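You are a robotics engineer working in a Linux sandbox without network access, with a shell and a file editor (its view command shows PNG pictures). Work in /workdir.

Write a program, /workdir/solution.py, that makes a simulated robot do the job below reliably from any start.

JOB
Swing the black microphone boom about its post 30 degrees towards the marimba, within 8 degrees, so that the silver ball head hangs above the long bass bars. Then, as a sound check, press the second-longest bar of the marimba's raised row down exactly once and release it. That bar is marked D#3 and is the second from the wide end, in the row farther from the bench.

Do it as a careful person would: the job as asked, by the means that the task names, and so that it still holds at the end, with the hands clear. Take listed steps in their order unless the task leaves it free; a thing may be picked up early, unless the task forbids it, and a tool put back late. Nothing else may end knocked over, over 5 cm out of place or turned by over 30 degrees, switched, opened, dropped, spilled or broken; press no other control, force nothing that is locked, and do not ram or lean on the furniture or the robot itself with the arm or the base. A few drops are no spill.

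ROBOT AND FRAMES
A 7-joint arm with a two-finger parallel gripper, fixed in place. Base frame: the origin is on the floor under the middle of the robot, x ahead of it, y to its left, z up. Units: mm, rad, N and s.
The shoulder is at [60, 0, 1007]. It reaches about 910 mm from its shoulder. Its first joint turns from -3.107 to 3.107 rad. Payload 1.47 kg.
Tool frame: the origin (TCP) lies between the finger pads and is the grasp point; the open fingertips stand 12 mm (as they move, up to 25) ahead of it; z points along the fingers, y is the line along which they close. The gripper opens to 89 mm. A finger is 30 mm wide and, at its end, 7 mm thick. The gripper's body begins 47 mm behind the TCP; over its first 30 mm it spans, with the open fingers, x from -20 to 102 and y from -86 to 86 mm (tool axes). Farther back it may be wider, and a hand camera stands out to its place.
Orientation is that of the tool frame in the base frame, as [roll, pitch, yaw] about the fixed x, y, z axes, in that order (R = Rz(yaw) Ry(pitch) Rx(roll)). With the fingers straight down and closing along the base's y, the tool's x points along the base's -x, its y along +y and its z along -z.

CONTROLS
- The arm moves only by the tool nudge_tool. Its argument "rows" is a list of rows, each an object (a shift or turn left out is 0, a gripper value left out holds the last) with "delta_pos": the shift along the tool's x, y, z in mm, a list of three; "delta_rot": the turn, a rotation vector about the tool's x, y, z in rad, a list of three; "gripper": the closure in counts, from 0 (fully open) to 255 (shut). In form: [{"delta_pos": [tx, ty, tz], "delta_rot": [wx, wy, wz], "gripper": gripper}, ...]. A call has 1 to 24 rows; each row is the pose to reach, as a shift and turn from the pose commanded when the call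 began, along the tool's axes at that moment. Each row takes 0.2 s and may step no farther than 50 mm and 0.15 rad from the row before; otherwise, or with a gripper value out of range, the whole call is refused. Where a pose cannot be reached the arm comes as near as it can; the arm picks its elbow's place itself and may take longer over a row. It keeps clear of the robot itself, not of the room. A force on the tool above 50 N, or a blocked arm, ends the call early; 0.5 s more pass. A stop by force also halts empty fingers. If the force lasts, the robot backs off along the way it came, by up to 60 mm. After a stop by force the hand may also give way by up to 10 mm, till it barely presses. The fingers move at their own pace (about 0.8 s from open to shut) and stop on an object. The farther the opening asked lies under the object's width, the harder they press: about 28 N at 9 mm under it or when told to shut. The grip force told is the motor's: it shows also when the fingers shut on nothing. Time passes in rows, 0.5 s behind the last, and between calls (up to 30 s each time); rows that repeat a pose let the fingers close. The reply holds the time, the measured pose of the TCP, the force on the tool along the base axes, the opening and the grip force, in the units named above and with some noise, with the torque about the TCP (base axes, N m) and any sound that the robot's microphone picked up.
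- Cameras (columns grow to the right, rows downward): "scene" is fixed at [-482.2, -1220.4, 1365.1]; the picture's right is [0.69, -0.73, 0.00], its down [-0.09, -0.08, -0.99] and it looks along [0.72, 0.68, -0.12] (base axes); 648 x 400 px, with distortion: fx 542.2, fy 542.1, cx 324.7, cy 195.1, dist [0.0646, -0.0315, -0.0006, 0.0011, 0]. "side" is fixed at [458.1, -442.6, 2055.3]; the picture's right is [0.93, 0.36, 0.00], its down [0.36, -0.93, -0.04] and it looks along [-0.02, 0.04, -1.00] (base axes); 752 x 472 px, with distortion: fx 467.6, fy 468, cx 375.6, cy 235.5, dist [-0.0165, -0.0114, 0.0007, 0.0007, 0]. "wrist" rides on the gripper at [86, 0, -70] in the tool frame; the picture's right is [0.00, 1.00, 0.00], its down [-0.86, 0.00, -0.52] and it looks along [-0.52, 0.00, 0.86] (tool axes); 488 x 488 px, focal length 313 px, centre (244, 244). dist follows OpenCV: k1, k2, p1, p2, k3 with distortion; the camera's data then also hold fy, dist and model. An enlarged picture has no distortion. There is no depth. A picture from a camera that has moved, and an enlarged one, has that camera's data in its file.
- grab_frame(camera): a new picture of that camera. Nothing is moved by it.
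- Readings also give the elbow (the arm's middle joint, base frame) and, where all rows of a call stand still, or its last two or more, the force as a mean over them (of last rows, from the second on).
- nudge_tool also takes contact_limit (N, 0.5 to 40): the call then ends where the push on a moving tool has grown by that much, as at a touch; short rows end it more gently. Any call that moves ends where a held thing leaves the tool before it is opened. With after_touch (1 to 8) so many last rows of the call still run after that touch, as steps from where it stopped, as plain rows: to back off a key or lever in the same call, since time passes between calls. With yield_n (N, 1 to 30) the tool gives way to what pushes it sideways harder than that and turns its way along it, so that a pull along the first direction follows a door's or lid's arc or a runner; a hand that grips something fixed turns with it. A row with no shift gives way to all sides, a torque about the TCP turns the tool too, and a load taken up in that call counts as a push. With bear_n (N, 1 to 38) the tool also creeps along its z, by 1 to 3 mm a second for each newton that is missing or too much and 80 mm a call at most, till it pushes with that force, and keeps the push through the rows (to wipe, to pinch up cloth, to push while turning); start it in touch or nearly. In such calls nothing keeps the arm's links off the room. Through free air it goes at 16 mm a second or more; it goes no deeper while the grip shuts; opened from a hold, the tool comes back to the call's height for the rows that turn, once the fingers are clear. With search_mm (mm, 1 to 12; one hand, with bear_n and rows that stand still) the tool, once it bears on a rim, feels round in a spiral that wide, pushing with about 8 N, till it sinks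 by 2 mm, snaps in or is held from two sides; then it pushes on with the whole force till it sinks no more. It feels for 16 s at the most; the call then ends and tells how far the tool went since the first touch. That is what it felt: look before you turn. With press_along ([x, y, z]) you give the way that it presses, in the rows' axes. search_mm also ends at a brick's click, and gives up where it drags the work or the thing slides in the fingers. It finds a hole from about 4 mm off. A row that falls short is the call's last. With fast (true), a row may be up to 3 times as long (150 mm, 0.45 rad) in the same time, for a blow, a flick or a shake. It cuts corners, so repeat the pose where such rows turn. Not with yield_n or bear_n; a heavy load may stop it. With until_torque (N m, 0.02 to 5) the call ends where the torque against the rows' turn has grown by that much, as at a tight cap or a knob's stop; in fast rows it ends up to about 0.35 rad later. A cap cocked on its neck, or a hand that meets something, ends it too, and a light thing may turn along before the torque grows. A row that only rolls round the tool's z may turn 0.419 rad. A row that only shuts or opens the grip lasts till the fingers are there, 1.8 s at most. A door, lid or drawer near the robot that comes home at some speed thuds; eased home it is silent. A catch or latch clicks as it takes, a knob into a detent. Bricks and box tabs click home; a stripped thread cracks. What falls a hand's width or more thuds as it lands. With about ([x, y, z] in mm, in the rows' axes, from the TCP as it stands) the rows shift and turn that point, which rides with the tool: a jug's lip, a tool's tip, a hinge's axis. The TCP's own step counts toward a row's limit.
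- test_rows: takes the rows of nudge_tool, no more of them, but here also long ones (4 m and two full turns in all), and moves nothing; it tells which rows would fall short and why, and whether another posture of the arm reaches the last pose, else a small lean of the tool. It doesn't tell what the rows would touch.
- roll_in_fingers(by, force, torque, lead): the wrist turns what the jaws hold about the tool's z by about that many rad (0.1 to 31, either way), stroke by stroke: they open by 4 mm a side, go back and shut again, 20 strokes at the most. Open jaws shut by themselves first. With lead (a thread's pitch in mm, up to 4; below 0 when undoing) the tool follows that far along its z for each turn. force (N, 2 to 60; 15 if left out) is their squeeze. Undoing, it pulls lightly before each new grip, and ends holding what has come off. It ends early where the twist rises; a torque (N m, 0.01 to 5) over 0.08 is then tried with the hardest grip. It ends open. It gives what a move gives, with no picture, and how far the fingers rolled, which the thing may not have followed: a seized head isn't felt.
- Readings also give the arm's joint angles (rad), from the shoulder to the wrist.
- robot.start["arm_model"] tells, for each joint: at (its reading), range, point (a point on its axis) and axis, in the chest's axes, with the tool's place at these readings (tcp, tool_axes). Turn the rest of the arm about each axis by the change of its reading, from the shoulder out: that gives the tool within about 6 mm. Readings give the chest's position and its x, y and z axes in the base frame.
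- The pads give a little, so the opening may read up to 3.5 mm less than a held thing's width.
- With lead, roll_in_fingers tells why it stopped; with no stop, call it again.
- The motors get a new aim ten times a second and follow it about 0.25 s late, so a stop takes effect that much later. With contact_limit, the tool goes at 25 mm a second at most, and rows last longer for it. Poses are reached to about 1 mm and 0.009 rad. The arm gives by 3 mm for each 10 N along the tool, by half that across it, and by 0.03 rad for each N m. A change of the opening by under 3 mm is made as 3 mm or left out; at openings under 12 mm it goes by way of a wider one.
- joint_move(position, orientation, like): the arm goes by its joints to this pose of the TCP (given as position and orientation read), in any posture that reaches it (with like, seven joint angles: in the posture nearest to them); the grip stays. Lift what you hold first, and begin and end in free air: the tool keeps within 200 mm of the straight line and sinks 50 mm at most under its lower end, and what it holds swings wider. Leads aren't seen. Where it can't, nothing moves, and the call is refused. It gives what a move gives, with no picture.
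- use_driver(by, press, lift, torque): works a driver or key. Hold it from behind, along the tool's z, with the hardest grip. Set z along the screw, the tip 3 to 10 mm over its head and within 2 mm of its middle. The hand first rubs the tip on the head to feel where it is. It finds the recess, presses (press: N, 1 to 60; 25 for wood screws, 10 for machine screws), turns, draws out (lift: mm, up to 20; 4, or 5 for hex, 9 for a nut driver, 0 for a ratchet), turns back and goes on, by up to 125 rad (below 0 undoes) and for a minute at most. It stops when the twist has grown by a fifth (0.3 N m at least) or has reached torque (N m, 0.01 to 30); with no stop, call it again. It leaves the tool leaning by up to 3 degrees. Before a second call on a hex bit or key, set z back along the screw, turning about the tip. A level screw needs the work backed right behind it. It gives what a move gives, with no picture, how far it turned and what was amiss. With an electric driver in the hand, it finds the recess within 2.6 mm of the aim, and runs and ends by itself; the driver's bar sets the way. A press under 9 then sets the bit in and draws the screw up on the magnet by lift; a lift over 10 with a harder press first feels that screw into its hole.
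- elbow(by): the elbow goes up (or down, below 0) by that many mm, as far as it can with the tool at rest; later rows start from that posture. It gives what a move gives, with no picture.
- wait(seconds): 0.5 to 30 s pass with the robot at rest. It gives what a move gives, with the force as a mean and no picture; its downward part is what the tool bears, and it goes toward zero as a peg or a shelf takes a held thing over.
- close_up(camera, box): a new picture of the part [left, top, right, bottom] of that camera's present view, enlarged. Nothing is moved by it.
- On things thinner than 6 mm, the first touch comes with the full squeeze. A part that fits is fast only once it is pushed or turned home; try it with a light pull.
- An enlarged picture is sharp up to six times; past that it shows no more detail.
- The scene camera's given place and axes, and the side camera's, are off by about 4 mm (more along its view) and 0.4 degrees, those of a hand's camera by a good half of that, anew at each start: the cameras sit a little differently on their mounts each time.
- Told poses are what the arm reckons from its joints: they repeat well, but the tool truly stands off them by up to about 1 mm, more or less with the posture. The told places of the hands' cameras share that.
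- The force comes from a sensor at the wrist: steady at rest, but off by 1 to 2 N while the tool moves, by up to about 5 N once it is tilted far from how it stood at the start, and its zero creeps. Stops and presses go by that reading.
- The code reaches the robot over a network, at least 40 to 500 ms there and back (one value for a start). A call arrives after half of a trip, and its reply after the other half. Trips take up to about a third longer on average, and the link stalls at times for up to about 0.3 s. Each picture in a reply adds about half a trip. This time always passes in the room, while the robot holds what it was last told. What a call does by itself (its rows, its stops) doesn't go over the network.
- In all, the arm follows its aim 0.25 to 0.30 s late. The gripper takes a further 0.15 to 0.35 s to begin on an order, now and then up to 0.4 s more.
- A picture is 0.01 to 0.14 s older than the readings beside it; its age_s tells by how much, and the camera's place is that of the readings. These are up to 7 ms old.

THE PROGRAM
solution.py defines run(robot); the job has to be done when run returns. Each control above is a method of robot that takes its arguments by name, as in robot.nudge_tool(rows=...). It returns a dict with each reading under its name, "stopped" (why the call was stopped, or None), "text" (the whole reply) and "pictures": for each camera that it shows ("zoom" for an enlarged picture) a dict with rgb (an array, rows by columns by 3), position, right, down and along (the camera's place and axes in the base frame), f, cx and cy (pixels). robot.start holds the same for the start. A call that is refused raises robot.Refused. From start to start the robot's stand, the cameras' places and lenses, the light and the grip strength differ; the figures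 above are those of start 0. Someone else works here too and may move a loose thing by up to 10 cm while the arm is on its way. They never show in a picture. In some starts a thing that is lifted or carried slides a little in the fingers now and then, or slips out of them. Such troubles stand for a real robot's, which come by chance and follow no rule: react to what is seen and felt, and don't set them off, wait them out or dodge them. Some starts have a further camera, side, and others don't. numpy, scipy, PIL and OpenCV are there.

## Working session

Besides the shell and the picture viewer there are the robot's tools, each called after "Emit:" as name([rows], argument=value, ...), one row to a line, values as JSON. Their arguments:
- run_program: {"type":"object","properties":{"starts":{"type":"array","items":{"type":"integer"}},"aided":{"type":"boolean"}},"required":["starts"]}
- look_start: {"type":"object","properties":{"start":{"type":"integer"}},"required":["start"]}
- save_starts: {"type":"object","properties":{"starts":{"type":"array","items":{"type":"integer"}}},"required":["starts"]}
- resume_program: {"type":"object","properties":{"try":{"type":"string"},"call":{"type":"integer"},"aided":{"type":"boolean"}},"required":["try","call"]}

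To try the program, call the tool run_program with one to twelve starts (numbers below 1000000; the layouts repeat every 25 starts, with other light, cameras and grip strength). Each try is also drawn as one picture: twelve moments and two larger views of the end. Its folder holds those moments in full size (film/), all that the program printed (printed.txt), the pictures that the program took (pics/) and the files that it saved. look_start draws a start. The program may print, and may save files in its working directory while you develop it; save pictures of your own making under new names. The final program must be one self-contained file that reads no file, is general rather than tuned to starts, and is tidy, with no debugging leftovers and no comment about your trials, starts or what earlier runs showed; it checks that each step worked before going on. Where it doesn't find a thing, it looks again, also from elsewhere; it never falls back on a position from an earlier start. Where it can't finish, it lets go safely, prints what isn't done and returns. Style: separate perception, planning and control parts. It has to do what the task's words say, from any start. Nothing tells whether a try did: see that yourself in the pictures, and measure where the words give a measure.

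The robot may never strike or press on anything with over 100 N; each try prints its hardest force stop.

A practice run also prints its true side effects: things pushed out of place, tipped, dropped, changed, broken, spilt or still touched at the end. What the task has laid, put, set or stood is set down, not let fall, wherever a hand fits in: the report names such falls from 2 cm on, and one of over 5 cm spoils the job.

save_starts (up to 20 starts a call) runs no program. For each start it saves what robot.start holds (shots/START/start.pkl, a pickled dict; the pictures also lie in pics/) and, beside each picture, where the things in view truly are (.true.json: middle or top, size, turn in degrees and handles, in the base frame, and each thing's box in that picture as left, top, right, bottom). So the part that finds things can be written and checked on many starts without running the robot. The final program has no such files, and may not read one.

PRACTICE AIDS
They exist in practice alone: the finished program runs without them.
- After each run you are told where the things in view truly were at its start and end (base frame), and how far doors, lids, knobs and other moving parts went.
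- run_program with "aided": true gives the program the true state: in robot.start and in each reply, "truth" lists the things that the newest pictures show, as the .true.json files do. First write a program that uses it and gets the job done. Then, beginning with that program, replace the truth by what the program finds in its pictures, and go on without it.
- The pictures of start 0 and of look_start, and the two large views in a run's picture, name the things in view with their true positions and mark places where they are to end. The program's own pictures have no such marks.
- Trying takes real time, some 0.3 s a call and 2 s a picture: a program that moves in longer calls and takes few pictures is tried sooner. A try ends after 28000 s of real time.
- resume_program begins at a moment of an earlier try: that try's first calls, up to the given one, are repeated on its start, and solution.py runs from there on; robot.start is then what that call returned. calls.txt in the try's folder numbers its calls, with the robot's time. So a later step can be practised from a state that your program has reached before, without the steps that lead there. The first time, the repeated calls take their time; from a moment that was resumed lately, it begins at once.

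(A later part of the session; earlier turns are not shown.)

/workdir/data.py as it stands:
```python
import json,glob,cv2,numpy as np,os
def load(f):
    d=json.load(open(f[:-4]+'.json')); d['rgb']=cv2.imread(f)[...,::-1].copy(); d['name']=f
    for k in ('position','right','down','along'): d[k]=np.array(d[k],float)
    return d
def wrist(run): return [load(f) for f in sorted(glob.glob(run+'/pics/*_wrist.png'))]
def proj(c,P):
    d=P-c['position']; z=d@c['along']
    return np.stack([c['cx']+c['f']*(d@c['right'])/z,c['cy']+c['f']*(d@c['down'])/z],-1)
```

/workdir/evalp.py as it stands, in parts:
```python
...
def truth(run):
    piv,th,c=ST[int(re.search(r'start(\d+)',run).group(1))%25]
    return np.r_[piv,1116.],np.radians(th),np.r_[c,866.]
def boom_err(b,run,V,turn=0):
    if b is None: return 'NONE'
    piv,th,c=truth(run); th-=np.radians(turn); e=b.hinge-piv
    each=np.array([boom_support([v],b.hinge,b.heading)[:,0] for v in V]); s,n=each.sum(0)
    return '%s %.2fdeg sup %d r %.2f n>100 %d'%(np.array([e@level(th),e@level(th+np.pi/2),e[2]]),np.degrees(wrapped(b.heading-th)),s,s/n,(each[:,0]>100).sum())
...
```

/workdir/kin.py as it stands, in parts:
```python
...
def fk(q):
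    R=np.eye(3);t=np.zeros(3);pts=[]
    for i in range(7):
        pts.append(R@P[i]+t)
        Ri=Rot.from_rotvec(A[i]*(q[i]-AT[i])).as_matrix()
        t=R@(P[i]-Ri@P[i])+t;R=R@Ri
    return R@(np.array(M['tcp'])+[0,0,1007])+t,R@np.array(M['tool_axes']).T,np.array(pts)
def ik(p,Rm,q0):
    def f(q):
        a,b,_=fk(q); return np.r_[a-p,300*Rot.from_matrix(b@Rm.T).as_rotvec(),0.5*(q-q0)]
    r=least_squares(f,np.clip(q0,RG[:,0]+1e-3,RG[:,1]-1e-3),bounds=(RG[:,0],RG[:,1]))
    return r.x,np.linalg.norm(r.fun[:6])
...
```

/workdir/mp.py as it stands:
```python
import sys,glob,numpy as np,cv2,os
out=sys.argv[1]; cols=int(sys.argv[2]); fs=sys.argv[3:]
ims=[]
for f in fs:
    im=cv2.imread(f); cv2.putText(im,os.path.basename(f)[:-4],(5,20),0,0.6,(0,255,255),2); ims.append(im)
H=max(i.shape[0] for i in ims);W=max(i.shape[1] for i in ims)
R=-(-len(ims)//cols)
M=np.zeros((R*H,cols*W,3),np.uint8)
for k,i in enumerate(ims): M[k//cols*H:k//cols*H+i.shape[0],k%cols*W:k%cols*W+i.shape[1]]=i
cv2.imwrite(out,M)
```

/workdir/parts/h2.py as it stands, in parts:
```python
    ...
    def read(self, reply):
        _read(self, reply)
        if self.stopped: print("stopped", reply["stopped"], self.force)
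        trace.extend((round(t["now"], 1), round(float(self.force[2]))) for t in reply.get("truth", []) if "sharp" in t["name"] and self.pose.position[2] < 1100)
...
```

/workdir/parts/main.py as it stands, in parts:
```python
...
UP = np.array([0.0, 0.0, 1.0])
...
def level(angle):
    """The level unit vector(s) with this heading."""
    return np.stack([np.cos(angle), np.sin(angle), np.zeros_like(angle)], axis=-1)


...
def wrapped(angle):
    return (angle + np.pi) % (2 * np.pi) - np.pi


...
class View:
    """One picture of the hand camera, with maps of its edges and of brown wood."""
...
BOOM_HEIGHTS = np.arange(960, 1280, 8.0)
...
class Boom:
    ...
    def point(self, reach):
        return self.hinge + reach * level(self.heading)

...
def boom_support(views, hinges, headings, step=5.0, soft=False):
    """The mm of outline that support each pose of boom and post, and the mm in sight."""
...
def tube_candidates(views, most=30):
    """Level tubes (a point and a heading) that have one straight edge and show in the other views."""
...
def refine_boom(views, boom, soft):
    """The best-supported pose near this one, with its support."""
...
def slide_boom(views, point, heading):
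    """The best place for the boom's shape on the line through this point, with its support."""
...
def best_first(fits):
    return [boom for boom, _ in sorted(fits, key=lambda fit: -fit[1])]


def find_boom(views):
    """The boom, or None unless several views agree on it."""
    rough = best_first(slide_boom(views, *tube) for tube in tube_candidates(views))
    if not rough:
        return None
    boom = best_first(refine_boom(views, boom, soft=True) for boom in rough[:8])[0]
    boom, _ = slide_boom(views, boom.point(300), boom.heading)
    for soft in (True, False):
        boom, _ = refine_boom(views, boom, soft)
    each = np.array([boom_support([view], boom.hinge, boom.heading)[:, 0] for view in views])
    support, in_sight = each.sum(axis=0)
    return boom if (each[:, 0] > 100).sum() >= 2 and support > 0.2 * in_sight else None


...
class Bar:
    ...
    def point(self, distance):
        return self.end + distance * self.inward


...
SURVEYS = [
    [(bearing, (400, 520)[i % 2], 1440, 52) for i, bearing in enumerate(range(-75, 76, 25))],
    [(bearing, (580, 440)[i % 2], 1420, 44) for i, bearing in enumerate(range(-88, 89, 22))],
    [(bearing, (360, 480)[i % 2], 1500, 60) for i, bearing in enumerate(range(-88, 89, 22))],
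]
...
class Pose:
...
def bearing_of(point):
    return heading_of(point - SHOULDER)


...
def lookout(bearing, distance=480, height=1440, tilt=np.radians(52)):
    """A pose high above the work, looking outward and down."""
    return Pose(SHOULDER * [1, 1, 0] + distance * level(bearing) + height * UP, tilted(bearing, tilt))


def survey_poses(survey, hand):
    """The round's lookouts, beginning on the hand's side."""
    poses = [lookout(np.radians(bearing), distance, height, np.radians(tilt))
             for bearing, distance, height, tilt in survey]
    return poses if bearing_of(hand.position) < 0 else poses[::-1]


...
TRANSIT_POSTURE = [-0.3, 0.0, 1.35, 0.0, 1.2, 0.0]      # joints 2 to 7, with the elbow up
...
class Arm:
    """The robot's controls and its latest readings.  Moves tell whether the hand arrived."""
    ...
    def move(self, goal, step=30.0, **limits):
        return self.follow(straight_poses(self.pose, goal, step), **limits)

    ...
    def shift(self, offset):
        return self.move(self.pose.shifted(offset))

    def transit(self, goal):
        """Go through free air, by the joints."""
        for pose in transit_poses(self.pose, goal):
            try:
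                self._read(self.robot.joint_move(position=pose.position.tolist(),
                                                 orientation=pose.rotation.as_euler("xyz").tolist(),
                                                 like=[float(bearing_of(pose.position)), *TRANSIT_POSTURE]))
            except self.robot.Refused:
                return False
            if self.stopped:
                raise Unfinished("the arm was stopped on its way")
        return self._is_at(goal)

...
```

View /workdir/runs/013_start1005/film.png

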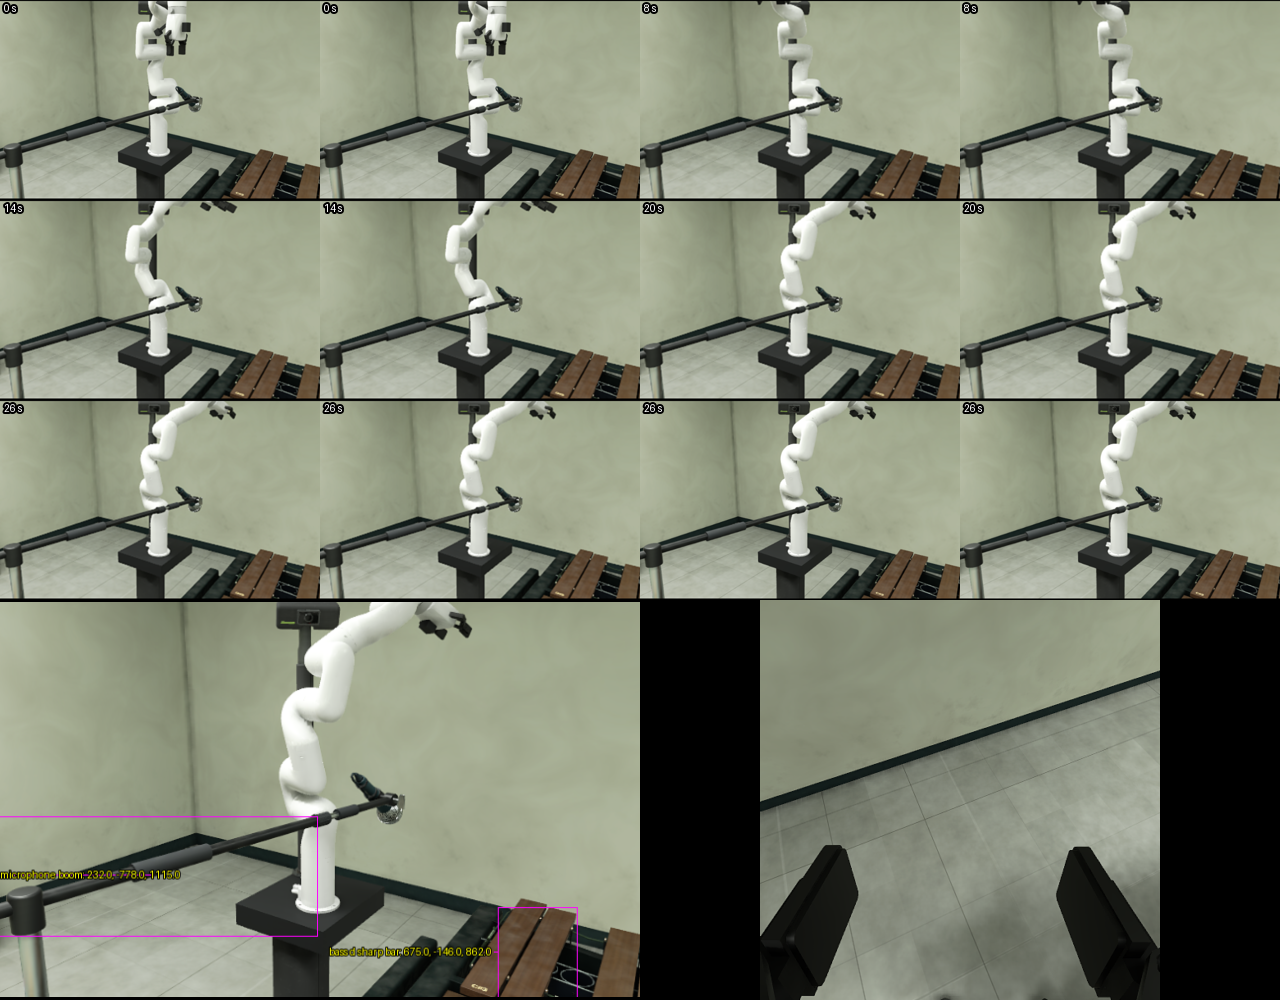

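```bash
cd /workdir && for r in runs/013_* runs/009_* runs/010_*; do echo -n "$r $(wc -l < $r/calls.txt) $(ls $r/pics/*wrist.png | wc -l); "; done; echo; cat > parts/h3.py <<'EOF'


def run(robot):
    arm = Arm(robot)
    arm.shift(50 * UP)
    print(robot.start["joint angles"], robot.start["position"])
    for b, d, h, t in SURVEYS[0][:3] + SURVEYS[1][:2] + SURVEYS[2][:1]:
        pose = lookout(np.radians(b), d, h, np.radians(t))
        try:
            r = robot.joint_move(position=pose.position.tolist(), orientation=pose.rotation.as_euler("xyz").tolist(), like=[float(bearing_of(pose.position)), *TRANSIT_POSTURE])
            print(b, d, "ok", r["joint angles"])
        except robot.Refused as e:
            print(b, d, "refused", e)
EOF
cat parts/main.py parts/h3.py > solution.py; python mp.py view/a.png 4 $(ls runs/013_start1005/pics/*_wrist.png | head -5) runs/013_start1005/pics/000_scene.png runs/013_start1005/pics/000_side.png
```

```text
runs/013_start1000 64 12; runs/013_start1001 62 12; runs/013_start1002 66 12; runs/013_start1003 65 12; runs/013_start1004 64 12; runs/013_start1005 17 8; runs/013_start1006 65 13; runs/013_start1007 66 12; runs/013_start1008 66 12; runs/013_start1009 63 12; runs/013_start1010 62 12; runs/013_start1011 65 12; runs/009_start300 64 12; runs/009_start302 64 12; runs/009_start306 61 12; runs/009_start308 63 12; runs/009_start310 62 12; runs/010_start103 64 12; runs/010_start109 64 12; runs/010_start113 62 12; runs/010_start116 60 12; runs/010_start221 61 12; runs/010_start226 53 12; runs/010_start237 60 12; 
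```

Emit:
run_program(starts=[1005])

```text
start 1005: the program ran to its end; ended at 6 s after 7 calls; force stops 0; side effects: none; picture: runs/014_start1005/film.png
truly, at the start (base frame, mm): microphone boom middle [232.0, -778.0, 1115.0], turned to 25.0 degrees (shut 0.0, open 100.0); bass d sharp bar middle [675.0, -146.0, 862.0], slid to -0.0 (shut 0.0, open 5.0); microphone wing nut middle [367.0, -145.0, 1116.0], turned to -0.0 degrees (shut 0.0, open 90.0); boom extension middle [320.0, -281.0, 1116.0], slid to -0.0 (shut 0.0, open 200.0); ball-head microphone middle [311.0, -110.0, 1095.0], turned to 40.0 degrees (shut 0.0, open 70.0); boom clutch middle [307.0, -358.0, 1116.0], turned to 0.0 degrees (shut 0.0, open 90.0)
truly, at the end (base frame, mm): microphone boom middle [232.0, -778.0, 1115.0], turned to 25.0 degrees (shut 0.0, open 100.0); bass d sharp bar middle [675.0, -146.0, 862.0], slid to -0.0 (shut 0.0, open 5.0); boom clutch middle [307.0, -358.0, 1116.0], turned to 0.0 degrees (shut 0.0, open 90.0)
truly, parts that move: microphone boom turns from 0 (shut) to 100 (open) degrees: 25 at the start, 25 to 25 on the way, 25 at the end; bass d sharp bar slides from 0 (shut) to 5 (open) mm: -0 at the start, -0 to -0 on the way, -0 at the end; microphone wing nut turns from 0 (shut) to 90 (open) degrees: -0 at the start, -0 to -0 on the way, -0 at the end; boom extension slides from 0 (shut) to 200 (open) mm: -0 at the start, -0 to -0 on the way, -0 at the end; ball-head microphone turns from 0 (shut) to 70 (open) degrees: 40 at the start, 40 to 40 on the way, 40 at the end; boom clutch turns from 0 (shut) to 90 (open) degrees: 0 at the start, 0 to 0 on the way, 0 at the end
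[-0.572, -0.3, -0.082, 1.244, -0.031, 2.196, 2.471] [266.8, -177.4, 1318.8]
-75 400 refused it found no way there; nothing moved
-50 520 refused it found no way there; nothing moved
-25 400 refused it found no way there; nothing moved
-88 580 refused it found no way there; nothing moved
-66 440 refused it found no way there; nothing moved
-88 360 ok [-1.569, -0.56, 0.012, 1.459, 0.023, 1.194, -0.017]
```

View /workdir/view/a.png

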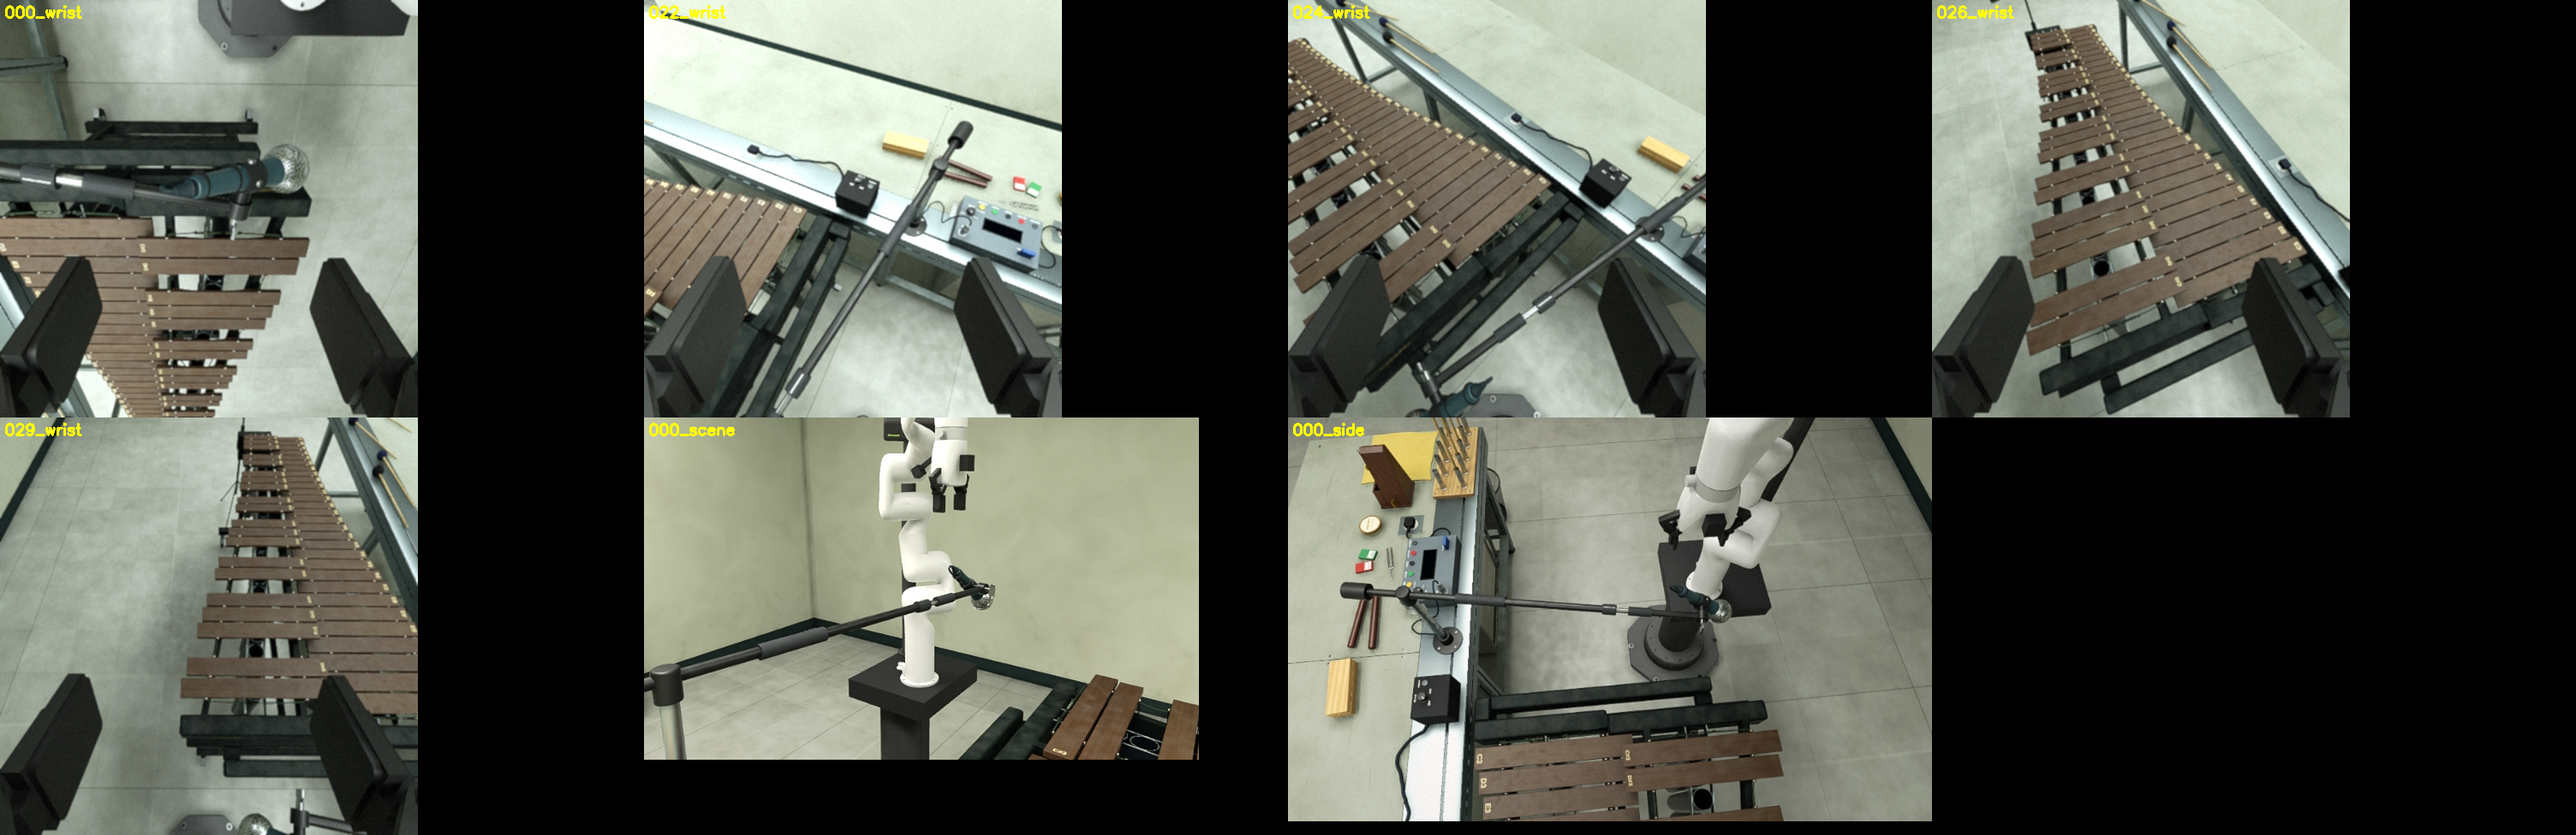

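```bash
cd /workdir && cp parts/main.py solution.py && python - <<'EOF'
from evalp import *
import glob,pickle
for run in sorted(glob.glob('runs/013_*')):
    p=wrist(run)[0]; x=-p['down']*0.86-p['along']*0.52; tcp=p['position']-86*x+[0,0,-70]
    print(run[-4:],tcp.round(),'bearing %.0f r %.0f'%(np.degrees(bearing_of(tcp)),np.hypot(tcp[0]-60,tcp[1])),end=' | ')
print()
Q=np.array([np.r_[(st:=pickle.load(open(f,'rb')))['joint angles'],st['position'][2],int(f.split('/')[1])] for f in glob.glob('shots/*/start.pkl')])
np.set_printoptions(precision=2); print(Q[np.argsort(-Q[:,5])][:14])
run='runs/013_start1005'; V=[View(p) for p in wrist(run)][1:8]
piv,th,c=truth(run)
b,s=refine_boom(V,Boom(piv,th),False); print(boom_err(b,run,V)); print([boom_support([v],b.hinge,b.heading)[:,0].round() for v in V])
c=tube_candidates(V)
for p,h in c[:30]:
    bb,s=slide_boom(V,p,h); e=p-piv; print(np.array([e@level(th),e@level(th+np.pi/2),e[2]]).round(),'%.0f'%np.degrees(wrapped(2*(h-th))/2),'%.0f'%s,end=' | ')
cv2.imwrite('view/a.png',np.vstack([np.hstack([v.rgb[...,::-1],np.dstack([v.dark*255]*3).astype(np.uint8),np.dstack([v.neutral*255]*3).astype(np.uint8)]) for v in V[:2]]))
EOF
```

```text
1000 [ 241. -212. 1286.] bearing -50 r 279 | 1001 [ 318.   50. 1286.] bearing 11 r 263 | 1002 [ 267. -181. 1286.] bearing -41 r 275 | 1003 [ 158. -278. 1286.] bearing -71 r 295 | 1004 [ 311.  -84. 1286.] bearing -18 r 264 | 1005 [ 267. -178. 1320.] bearing -41 r 273 | 1006 [  70. -313. 1321.] bearing -88 r 313 | 1007 [ 321.  -16. 1286.] bearing -4 r 262 | 1008 [  94. -307. 1285.] bearing -84 r 309 | 1009 [  95. -306. 1286.] bearing -84 r 308 | 1010 [ 289.  139. 1286.] bearing 31 r 268 | 1011 [ 267. -178. 1286.] bearing -41 r 273 | 
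[[  -1.52   -0.8     0.56    1.41    0.58    2.36    2.47 1284.6    10.  ]
 [  -1.54   -0.8     0.56    1.41    0.58    2.36    2.45 1284.9   223.  ]
 [  -1.86   -0.79    0.57    1.41    0.56    2.35    2.12 1284.9   100.  ]
 [  -1.77   -0.6     0.61    1.27    0.46    2.33    2.22 1312.5   220.  ]
 [  -1.94   -0.73    0.58    1.42    0.51    2.29    2.01 1285.5   234.  ]
 [   1.64   -0.69   -0.57    1.44   -0.47    2.26   -2.27 1284.6   238.  ]
 [  -0.72   -0.29    0.19    1.18    0.07    2.24    2.65 1329.6   227.  ]
 [  -1.6    -0.67    0.56    1.44    0.44    2.24    2.29 1285.1   113.  ]
 [   1.42   -0.67   -0.56    1.44   -0.44    2.24   -2.46 1285.1   226.  ]
 [   0.96   -0.3    -0.18    1.22   -0.07    2.22   -2.4  1323.7   229.  ]
 [  -0.85   -0.26   -0.07    1.19   -0.02    2.21    2.21 1323.6   115.  ]
 [  -0.7    -0.33    0.17    1.25    0.07    2.21    2.65 1320.3   224.  ]
 [  -1.65   -0.62    0.55    1.45    0.39    2.2     2.2  1285.4     8.  ]
 [   1.38   -0.62   -0.54    1.45   -0.38    2.2    -2.45 1284.9   119.  ]]
[0.88 0.25 1.15] -0.12deg sup 419 r 0.29 n>100 2
[array([269., 775.]), array([150., 670.]), array([0., 0.]), array([0., 0.]), array([0., 0.]), array([0., 0.]), array([0., 0.])]
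[454.  -7. -51.] -0 469 | [ -18.    2. -108.] 4 45 | [354.  -7. -67.] 0 425 | [392.  -7. -37.] -0 404 | [101.   2.  27.] -1 319 | [ 29.   1. -68.] 1 137 | [221.  -2.  29.] 1 197 | [127.  -5. -69.] -0 432 | [665.  -5. -84.] -0 306 | [43. 68. 66.] -77 -20 | [370.  -7. -52.] -0 490 | [ 306.  -20. -156.] -0 381 | [582.   3.  84.] -0 182 | [658.  -4. -69.] -0 329 | [583.   4.  91.] -0 156 | [ 65.   5. -69.] 2 54 | [ 56.   3. -21.] 0 234 | [ 701. -189.   91.] 10 -204 | [ 703. -184.  155.] 9 -341 | [ 352.  -20. -139.] -0 327 | [356.  -6. -85.] 0 412 | [1722.  536. -161.] -81 118 | [ 779. -175.   91.] 8 -193 | [440. -40. 150.] 10 -32 | [ 709. -182.  157.] 10 -292 | [ 242.  105. -158.] -80 75 | [ 522. -255.  151.] 9 -415 | [ 480. -673.  110.] -79 -163 | [ 450. -107. -150.] 9 -73 | [ 572. -353.  142.] 10 -502 | 
```

View /workdir/view/a.png

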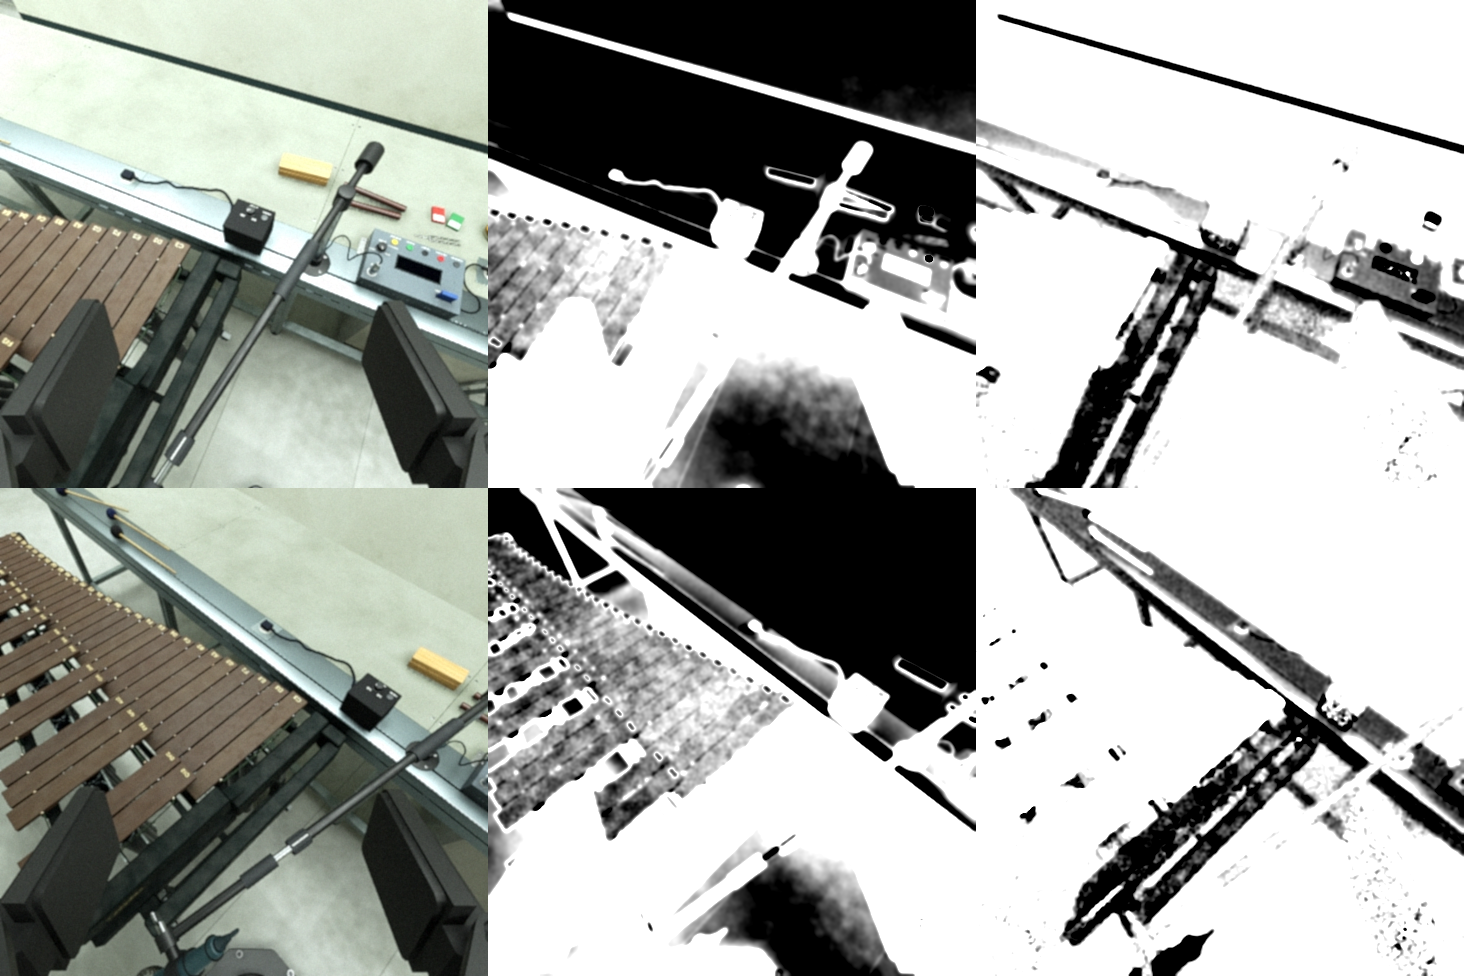

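```bash
cd /workdir && python - <<'EOF'
from kin import *
from solution import *
np.set_printoptions(precision=2,suppress=True,linewidth=200)
def segd(p,a,b):
    t=np.clip((p-a)@(b-a)/((b-a)@(b-a)),0,1); return np.linalg.norm(p-a-t*(b-a))
def study(q0,goals,rise=50):
    p,R,_=fk(q0); q1,_=ik(p+[0,0,rise],R,q0); print('after rise',q1)
    for b,d,h,t in goals:
        g=lookout(np.radians(b),d,h,np.radians(t)); q2,e=ik(g.position,g.rotation.as_matrix(),np.r_[np.radians(b),TRANSIT_POSTURE])
        F=[fk(q1+(q2-q1)*s) for s in np.linspace(0,1,41)]
        P=np.array([f[0] for f in F]); cam=[segd(f[0]+f[1]@[110,0,-70],f[2][3],f[2][4]) for f in F]
        print('  ',(b,d,h,t),'dip %.0f'%(min(P[0,2],P[-1,2])-P[:,2].min()),'dev %.0f'%max(segd(x,P[0],P[-1]) for x in P),'cam-forearm %.0f..min %.0f'%(cam[0],min(cam)),q2)
study(np.array([-0.572, -0.3, -0.082, 1.244, -0.031, 2.196, 2.471]),SURVEYS[0][:3] + SURVEYS[1][:2] + SURVEYS[2][:2])
study(np.array([-1.36,-0.31,0.01,1.39,0,2.06,1.8]),SURVEYS[0][:1])
study(np.array([-0.85,-0.38,0,1.45,0,2.08,2.29]),SURVEYS[0][:1])
EOF
python - <<'EOF'
import pickle,glob
print([(int(f.split('/')[-2]),round(pickle.load(open(f,'rb'))['position'][2])) for f in sorted(glob.glob('/workdir/shots/*/start.pkl')) if pickle.load(open(f,'rb'))['position'][2]>1290])
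EOF
```

```text
after rise [-0.59 -0.05 -0.1   0.74 -0.01  2.45  2.44]
   (-75, 400, 1440, 52) dip 0 dev 39 cam-forearm 102..min 102 [-1.31 -0.5  -0.    1.53  0.    1.2  -0.  ]
   (-50, 520, 1440, 52) dip 0 dev 24 cam-forearm 102..min 102 [-0.87 -0.14 -0.    1.23  0.    1.15 -0.  ]
   (-25, 400, 1440, 52) dip 0 dev 26 cam-forearm 102..min 102 [-0.44 -0.5  -0.    1.53  0.    1.2  -0.  ]
   (-88, 580, 1420, 44) dip 0 dev 81 cam-forearm 102..min 102 [-1.54  0.27  0.    0.65  0.    1.45 -0.  ]
   (-66, 440, 1420, 44) dip 0 dev 30 cam-forearm 102..min 102 [-1.15 -0.31 -0.    1.34  0.    1.34 -0.  ]
   (-88, 360, 1500, 60) dip 0 dev 55 cam-forearm 102..min 102 [-1.54 -0.56 -0.    1.46  0.    1.2  -0.  ]
   (-66, 480, 1500, 60) dip 0 dev 47 cam-forearm 102..min 102 [-1.15 -0.23 -0.    1.22  0.    1.11 -0.  ]
after rise [-1.36 -0.14  0.01  1.02 -0.    2.26  1.8 ]
   (-75, 400, 1440, 52) dip 0 dev 22 cam-forearm 183..min 183 [-1.31 -0.5  -0.    1.53  0.    1.2  -0.  ]
after rise [-0.85 -0.22  0.    1.11 -0.    2.26  2.29]
   (-75, 400, 1440, 52) dip 0 dev 34 cam-forearm 138..min 138 [-1.31 -0.5  -0.    1.53  0.    1.2  -0.  ]
[(106, 1314), (108, 1317), (115, 1324), (13, 1319), (16, 1306), (22, 1314), (220, 1312), (224, 1320), (227, 1330), (229, 1324), (231, 1319), (236, 1308), (24, 1313), (7, 1319)]
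```

```bash
cd /workdir && cat > ed.py <<'EOF'
def edit(path,pairs):
    s=open(path).read()
    for a,b in pairs:
        assert s.count(a)==1,a
        s=s.replace(a,b)
    open(path,'w').write(s)
EOF
python - <<'EOF'
from ed import edit
edit('parts/main.py',[
('''def find_boom(views):
''','''def lift_boom(views, boom):
    """The best pose at any height along the clearest line of sight; edges alone may leave the height open."""
    eye = max(views, key=lambda view: boom_support([view], boom.hinge, boom.heading, soft=True)[0, 0]).position
    sight = boom.point(300) - eye
    return best_first(slide_boom(views, eye + sight * (height - eye[2]) / sight[2], boom.heading)
                      for height in BOOM_HEIGHTS)[0]


def find_boom(views):
'''),
('''    boom, _ = slide_boom(views, boom.point(300), boom.heading)
''','''    boom = lift_boom(views, boom)
'''),
('''def survey_poses(survey, hand):
''','''def unfolded(hand):
    """The hand raised and tilted outward, where it has room to roll beside the forearm."""
    away = level(bearing_of(hand.position))
    tilt = Rotation.from_rotvec(np.radians(35) * np.cross(away, UP))
    return Pose(hand.position + 110 * away + 80 * UP, tilt * hand.rotation)


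def survey_poses(survey, hand):
'''),
('''        """Go through free air, by the joints."""
''','''        """Go through free air, by the joints or else in straight lines."""
'''),
('''            except self.robot.Refused:
                return False
''','''            except self.robot.Refused:
                self.move(pose)
'''),
('''        arm.shift(50 * UP)
''','''        arm.move(unfolded(arm.pose))
'''),
])
EOF
cp parts/main.py solution.py; OMP_NUM_THREADS=1 python evalp.py full runs/013_* | cut -c1-85
cat > parts/h3.py <<'EOF'


def run(robot):
    arm = Arm(robot)
    ok = arm.move(unfolded(arm.pose))
    _move = arm.move; log = []
    arm.move = lambda *a, **k: (log.append("refused"), _move(*a, **k))[1]
    print(robot.start["position"][2], ok, [arm.transit(p) for p in survey_poses(SURVEYS[0], arm.pose)], log)
EOF
cat parts/main.py parts/h3.py > solution.py
```

```text
013_start1000  boom [-5.3 -1.2 -3.4] -0.10deg sup 580 r 0.39 n>100 2 | bar [ 3.9  3. 
013_start1001  boom [-0.5  2.1 -1.9] -0.03deg sup 546 r 0.29 n>100 3 | bar [-3.6 -0.8
013_start1002  boom [ 0.  -1.9 -0.8] -0.04deg sup 522 r 0.42 n>100 2 | bar [1.  7.3 1
013_start1003  boom [ 0.1  2.6 -0.4] -0.15deg sup 572 r 0.39 n>100 2 | bar [-1.1  3.6
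013_start1004  boom [4.7 2.7 4.7] 0.11deg sup 622 r 0.34 n>100 3 | bar [-3.   1.6  1.
013_start1005  boom [3.9 0.8 7. ] -0.13deg sup 426 r 0.30 n>100 2 | bar [-6.3  8.7 18
013_start1006  boom [ 1.6 -3.1 -2.7] 0.16deg sup 456 r 0.35 n>100 2 | bar [-0.9  6.6 
013_start1007  boom [10.1  4.2 11.7] -0.33deg sup 545 r 0.30 n>100 3 | bar [-9.2  4.4
013_start1008  boom [0.  1.5 2.5] -0.14deg sup 463 r 0.30 n>100 2 | bar [-2.7  2.4  2
013_start1009  boom [ 2.2 -0.9  0.4] 0.09deg sup 566 r 0.38 n>100 3 | bar [-2.   8.9 
013_start1010  boom [5.5 6.5 3.9] -0.36deg sup 622 r 0.33 n>100 3 | bar [-7.2  2.7  4
013_start1011  boom [ 1.1 -0.3 -1.8] 0.10deg sup 501 r 0.40 n>100 2 | bar [-2.2  8.  
```

Emit:
run_program(starts=[1005,1006,227,229,220,224,223,238], aided=true)

```text
start 1005: the program ran to its end; ended at 16 s after 8 calls; force stops 0; side effects: none; picture: runs/015_start1005/film.png
truly, at the start (base frame, mm): microphone boom middle [232.0, -778.0, 1115.0], turned to 25.0 degrees (shut 0.0, open 100.0); bass d sharp bar middle [675.0, -146.0, 862.0], slid to -0.0 (shut 0.0, open 5.0); microphone wing nut middle [367.0, -145.0, 1116.0], turned to -0.0 degrees (shut 0.0, open 90.0); boom extension middle [320.0, -281.0, 1116.0], slid to -0.0 (shut 0.0, open 200.0); ball-head microphone middle [311.0, -110.0, 1095.0], turned to 40.0 degrees (shut 0.0, open 70.0); boom clutch middle [307.0, -358.0, 1116.0], turned to 0.0 degrees (shut 0.0, open 90.0)
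truly, at the end (base frame, mm): microphone boom middle [232.0, -778.0, 1115.0], turned to 25.0 degrees (shut 0.0, open 100.0); bass d sharp bar middle [675.0, -146.0, 862.0], slid to -0.0 (shut 0.0, open 5.0)
truly, parts that move: microphone boom turns from 0 (shut) to 100 (open) degrees: 25 at the start, 25 to 25 on the way, 25 at the end; bass d sharp bar slides from 0 (shut) to 5 (open) mm: -0 at the start, -0 to -0 on the way, -0 at the end; microphone wing nut turns from 0 (shut) to 90 (open) degrees: -0 at the start, -0 to -0 on the way, -0 at the end; boom extension slides from 0 (shut) to 200 (open) mm: -0 at the start, -0 to -0 on the way, -0 at the end; ball-head microphone turns from 0 (shut) to 70 (open) degrees: 40 at the start, 40 to 40 on the way, 40 at the end; boom clutch turns from 0 (shut) to 90 (open) degrees: 0 at the start, 0 to 0 on the way, 0 at the end
1318.8 True [np.True_, np.True_, np.True_, np.True_, np.True_, np.True_, np.True_] []

start 1006: the program ran to its end; ended at 18 s after 8 calls; force stops 0; side effects: none; picture: runs/015_start1006/film.png
truly, at the start (base frame, mm): microphone boom middle [332.0, -828.0, 1115.0], turned to 25.0 degrees (shut 0.0, open 100.0); bass d sharp bar middle [775.0, -196.0, 862.0], slid to -0.0 (shut 0.0, open 5.0); boom clutch middle [407.0, -408.0, 1116.0], turned to 0.0 degrees (shut 0.0, open 90.0); boom extension middle [420.0, -331.0, 1116.0], slid to -0.0 (shut 0.0, open 200.0); ball-head microphone middle [411.0, -160.0, 1095.0], turned to 40.0 degrees (shut 0.0, open 70.0)
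truly, at the end (base frame, mm): microphone boom middle [332.0, -828.0, 1115.0], turned to 25.0 degrees (shut 0.0, open 100.0); bass d sharp bar middle [775.0, -196.0, 862.0], slid to -0.0 (shut 0.0, open 5.0)
truly, parts that move: microphone boom turns from 0 (shut) to 100 (open) degrees: 25 at the start, 25 to 25 on the way, 25 at the end; bass d sharp bar slides from 0 (shut) to 5 (open) mm: -0 at the start, -0 to -0 on the way, -0 at the end; boom clutch turns from 0 (shut) to 90 (open) degrees: 0 at the start, 0 to 0 on the way, 0 at the end; boom extension slides from 0 (shut) to 200 (open) mm: -0 at the start, -0 to -0 on the way, -0 at the end; ball-head microphone turns from 0 (shut) to 70 (open) degrees: 40 at the start, 40 to 40 on the way, 40 at the end; microphone wing nut turns from 0 (shut) to 90 (open) degrees: -0 at the start, -0 to -0 on the way, -0 at the end
1320.3 True [np.True_, np.True_, np.True_, np.True_, np.True_, np.True_, np.True_] []

start 227: the program ran to its end; ended at 20 s after 9 calls; force stops 0; side effects: none; picture: runs/015_start227/film.png
truly, at the start (base frame, mm): microphone boom middle [232.0, -778.0, 1115.0], turned to 25.0 degrees (shut 0.0, open 100.0); bass d sharp bar middle [675.0, -146.0, 862.0], slid to -0.0 (shut 0.0, open 5.0); microphone wing nut middle [367.0, -145.0, 1116.0], turned to -0.0 degrees (shut 0.0, open 90.0); ball-head microphone middle [311.0, -110.0, 1095.0], turned to 40.0 degrees (shut 0.0, open 70.0); boom extension middle [320.0, -281.0, 1116.0], slid to -0.0 (shut 0.0, open 200.0); boom clutch middle [307.0, -358.0, 1116.0], turned to 0.0 degrees (shut 0.0, open 90.0)
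truly, at the end (base frame, mm): microphone boom middle [232.0, -778.0, 1115.0], turned to 25.0 degrees (shut 0.0, open 100.0); bass d sharp bar middle [675.0, -146.0, 862.0], slid to -0.0 (shut 0.0, open 5.0)
truly, parts that move: microphone boom turns from 0 (shut) to 100 (open) degrees: 25 at the start, 25 to 25 on the way, 25 at the end; bass d sharp bar slides from 0 (shut) to 5 (open) mm: -0 at the start, -0 to -0 on the way, -0 at the end; microphone wing nut turns from 0 (shut) to 90 (open) degrees: -0 at the start, -0 to -0 on the way, -0 at the end; ball-head microphone turns from 0 (shut) to 70 (open) degrees: 40 at the start, 40 to 40 on the way, 40 at the end; boom extension slides from 0 (shut) to 200 (open) mm: -0 at the start, -0 to -0 on the way, -0 at the end; boom clutch turns from 0 (shut) to 90 (open) degrees: 0 at the start, 0 to 0 on the way, 0 at the end
1329.6 True [np.True_, np.True_, np.True_, np.True_, np.True_, np.True_, np.True_] []

start 229: the program ran to its end; ended at 16 s after 8 calls; force stops 0; side effects: none; picture: runs/015_start229/film.png
truly, at the start (base frame, mm): microphone boom middle [821.0, -421.0, 1115.0], turned to 25.0 degrees (shut 0.0, open 100.0); bass d sharp bar middle [687.0, 339.0, 862.0], slid to -0.0 (shut 0.0, open 5.0); ball-head microphone middle [403.0, 106.0, 1095.0], turned to 40.0 degrees (shut 0.0, open 70.0); microphone wing nut middle [468.0, 122.0, 1116.0], turned to -0.0 degrees (shut 0.0, open 90.0); boom extension middle [531.0, -8.0, 1116.0], slid to -0.0 (shut 0.0, open 200.0); boom clutch middle [576.0, -71.0, 1116.0], turned to 0.0 degrees (shut 0.0, open 90.0)
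truly, at the end (base frame, mm): microphone boom middle [821.0, -421.0, 1115.0], turned to 25.0 degrees (shut 0.0, open 100.0); bass d sharp bar middle [687.0, 339.0, 862.0], slid to -0.0 (shut 0.0, open 5.0)
truly, parts that move: microphone boom turns from 0 (shut) to 100 (open) degrees: 25 at the start, 25 to 25 on the way, 25 at the end; bass d sharp bar slides from 0 (shut) to 5 (open) mm: -0 at the start, -0 to -0 on the way, -0 at the end; ball-head microphone turns from 0 (shut) to 70 (open) degrees: 40 at the start, 40 to 40 on the way, 40 at the end; microphone wing nut turns from 0 (shut) to 90 (open) degrees: -0 at the start, -0 to -0 on the way, -0 at the end; boom extension slides from 0 (shut) to 200 (open) mm: -0 at the start, -0 to -0 on the way, -0 at the end; boom clutch turns from 0 (shut) to 90 (open) degrees: 0 at the start, 0 to 0 on the way, 0 at the end
1323.7 True [np.True_, np.True_, np.True_, np.True_, np.True_, np.True_, np.True_] []

start 220: the program ran to its end; ended at 17 s after 9 calls; force stops 0; side effects: none; picture: runs/015_start220/film.png
truly, at the start (base frame, mm): microphone boom middle [282.0, -828.0, 1115.0], turned to 25.0 degrees (shut 0.0, open 100.0); bass d sharp bar middle [725.0, -196.0, 862.0], slid to -0.0 (shut 0.0, open 5.0); ball-head microphone middle [361.0, -160.0, 1095.0], turned to 40.0 degrees (shut 0.0, open 70.0); microphone wing nut middle [417.0, -195.0, 1116.0], turned to -0.0 degrees (shut 0.0, open 90.0); boom extension middle [370.0, -331.0, 1116.0], slid to -0.0 (shut 0.0, open 200.0); boom clutch middle [357.0, -408.0, 1116.0], turned to 0.0 degrees (shut 0.0, open 90.0)
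truly, at the end (base frame, mm): microphone boom middle [282.0, -828.0, 1115.0], turned to 25.0 degrees (shut 0.0, open 100.0); bass d sharp bar middle [725.0, -196.0, 862.0], slid to -0.0 (shut 0.0, open 5.0)
truly, parts that move: microphone boom turns from 0 (shut) to 100 (open) degrees: 25 at the start, 25 to 25 on the way, 25 at the end; bass d sharp bar slides from 0 (shut) to 5 (open) mm: -0 at the start, -0 to -0 on the way, -0 at the end; ball-head microphone turns from 0 (shut) to 70 (open) degrees: 40 at the start, 40 to 40 on the way, 40 at the end; microphone wing nut turns from 0 (shut) to 90 (open) degrees: -0 at the start, -0 to -0 on the way, -0 at the end; boom extension slides from 0 (shut) to 200 (open) mm: -0 at the start, -0 to -0 on the way, -0 at the end; boom clutch turns from 0 (shut) to 90 (open) degrees: 0 at the start, 0 to 0 on the way, 0 at the end
1312.5 True [np.True_, np.True_, np.True_, np.True_, np.True_, np.True_, np.True_] []

start 224: the program ran to its end; ended at 17 s after 9 calls; force stops 0; side effects: none; picture: runs/015_start224/film.png
truly, at the start (base frame, mm): microphone boom middle [282.0, -828.0, 1115.0], turned to 25.0 degrees (shut 0.0, open 100.0); bass d sharp bar middle [725.0, -196.0, 862.0], slid to -0.0 (shut 0.0, open 5.0); ball-head microphone middle [361.0, -160.0, 1095.0], turned to 40.0 degrees (shut 0.0, open 70.0); microphone wing nut middle [417.0, -195.0, 1116.0], turned to -0.0 degrees (shut 0.0, open 90.0); boom extension middle [370.0, -331.0, 1116.0], slid to -0.0 (shut 0.0, open 200.0); boom clutch middle [357.0, -408.0, 1116.0], turned to 0.0 degrees (shut 0.0, open 90.0)
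truly, at the end (base frame, mm): microphone boom middle [282.0, -828.0, 1115.0], turned to 25.0 degrees (shut 0.0, open 100.0); bass d sharp bar middle [725.0, -196.0, 862.0], slid to -0.0 (shut 0.0, open 5.0)
truly, parts that move: microphone boom turns from 0 (shut) to 100 (open) degrees: 25 at the start, 25 to 25 on the way, 25 at the end; bass d sharp bar slides from 0 (shut) to 5 (open) mm: -0 at the start, -0 to -0 on the way, -0 at the end; ball-head microphone turns from 0 (shut) to 70 (open) degrees: 40 at the start, 40 to 40 on the way, 40 at the end; microphone wing nut turns from 0 (shut) to 90 (open) degrees: -0 at the start, -0 to -0 on the way, -0 at the end; boom extension slides from 0 (shut) to 200 (open) mm: -0 at the start, -0 to -0 on the way, -0 at the end; boom clutch turns from 0 (shut) to 90 (open) degrees: 0 at the start, 0 to 0 on the way, 0 at the end
1320.3 True [np.True_, np.True_, np.True_, np.True_, np.True_, np.True_, np.True_] []

start 223: the program ran to its end; ended at 19 s after 9 calls; force stops 0; side effects: none; picture: runs/015_start223/film.png
truly, at the start (base frame, mm): microphone boom middle [821.0, -421.0, 1115.0], turned to 25.0 degrees (shut 0.0, open 100.0); bass d sharp bar middle [687.0, 339.0, 862.0], slid to -0.0 (shut 0.0, open 5.0); ball-head microphone middle [403.0, 107.0, 1095.0], turned to 40.0 degrees (shut 0.0, open 70.0); microphone wing nut middle [468.0, 122.0, 1116.0], turned to -0.0 degrees (shut 0.0, open 90.0); boom extension middle [531.0, -8.0, 1116.0], slid to -0.0 (shut 0.0, open 200.0); boom clutch middle [576.0, -71.0, 1116.0], turned to 0.0 degrees (shut 0.0, open 90.0)
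truly, at the end (base frame, mm): microphone boom middle [821.0, -421.0, 1115.0], turned to 25.0 degrees (shut 0.0, open 100.0); bass d sharp bar middle [687.0, 339.0, 862.0], slid to -0.0 (shut 0.0, open 5.0)
truly, parts that move: microphone boom turns from 0 (shut) to 100 (open) degrees: 25 at the start, 25 to 25 on the way, 25 at the end; bass d sharp bar slides from 0 (shut) to 5 (open) mm: -0 at the start, -0 to -0 on the way, -0 at the end; ball-head microphone turns from 0 (shut) to 70 (open) degrees: 40 at the start, 40 to 40 on the way, 40 at the end; microphone wing nut turns from 0 (shut) to 90 (open) degrees: -0 at the start, -0 to -0 on the way, -0 at the end; boom extension slides from 0 (shut) to 200 (open) mm: -0 at the start, -0 to -0 on the way, -0 at the end; boom clutch turns from 0 (shut) to 90 (open) degrees: 0 at the start, 0 to 0 on the way, 0 at the end
1284.9 True [np.True_, np.True_, np.True_, np.True_, np.True_, np.True_, np.True_] []

start 238: the program ran to its end; ended at 20 s after 9 calls; force stops 0; side effects: none; picture: runs/015_start238/film.png
truly, at the start (base frame, mm): microphone boom middle [821.0, -421.0, 1115.0], turned to 25.0 degrees (shut 0.0, open 100.0); bass d sharp bar middle [687.0, 339.0, 862.0], slid to -0.0 (shut 0.0, open 5.0); ball-head microphone middle [403.0, 107.0, 1095.0], turned to 40.0 degrees (shut 0.0, open 70.0); microphone wing nut middle [468.0, 122.0, 1116.0], turned to -0.0 degrees (shut 0.0, open 90.0); boom extension middle [531.0, -8.0, 1116.0], slid to -0.0 (shut 0.0, open 200.0); boom clutch middle [576.0, -71.0, 1116.0], turned to 0.0 degrees (shut 0.0, open 90.0)
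truly, at the end (base frame, mm): microphone boom middle [821.0, -421.0, 1115.0], turned to 25.0 degrees (shut 0.0, open 100.0); bass d sharp bar middle [687.0, 339.0, 862.0], slid to -0.0 (shut 0.0, open 5.0)
truly, parts that move: microphone boom turns from 0 (shut) to 100 (open) degrees: 25 at the start, 25 to 25 on the way, 25 at the end; bass d sharp bar slides from 0 (shut) to 5 (open) mm: -0 at the start, -0 to -0 on the way, -0 at the end; ball-head microphone turns from 0 (shut) to 70 (open) degrees: 40 at the start, 40 to 40 on the way, 40 at the end; microphone wing nut turns from 0 (shut) to 90 (open) degrees: -0 at the start, -0 to -0 on the way, -0 at the end; boom extension slides from 0 (shut) to 200 (open) mm: -0 at the start, -0 to -0 on the way, -0 at the end; boom clutch turns from 0 (shut) to 90 (open) degrees: 0 at the start, 0 to 0 on the way, 0 at the end
1284.6 True [np.True_, np.True_, np.True_, np.True_, np.True_, np.True_, np.True_] []
```

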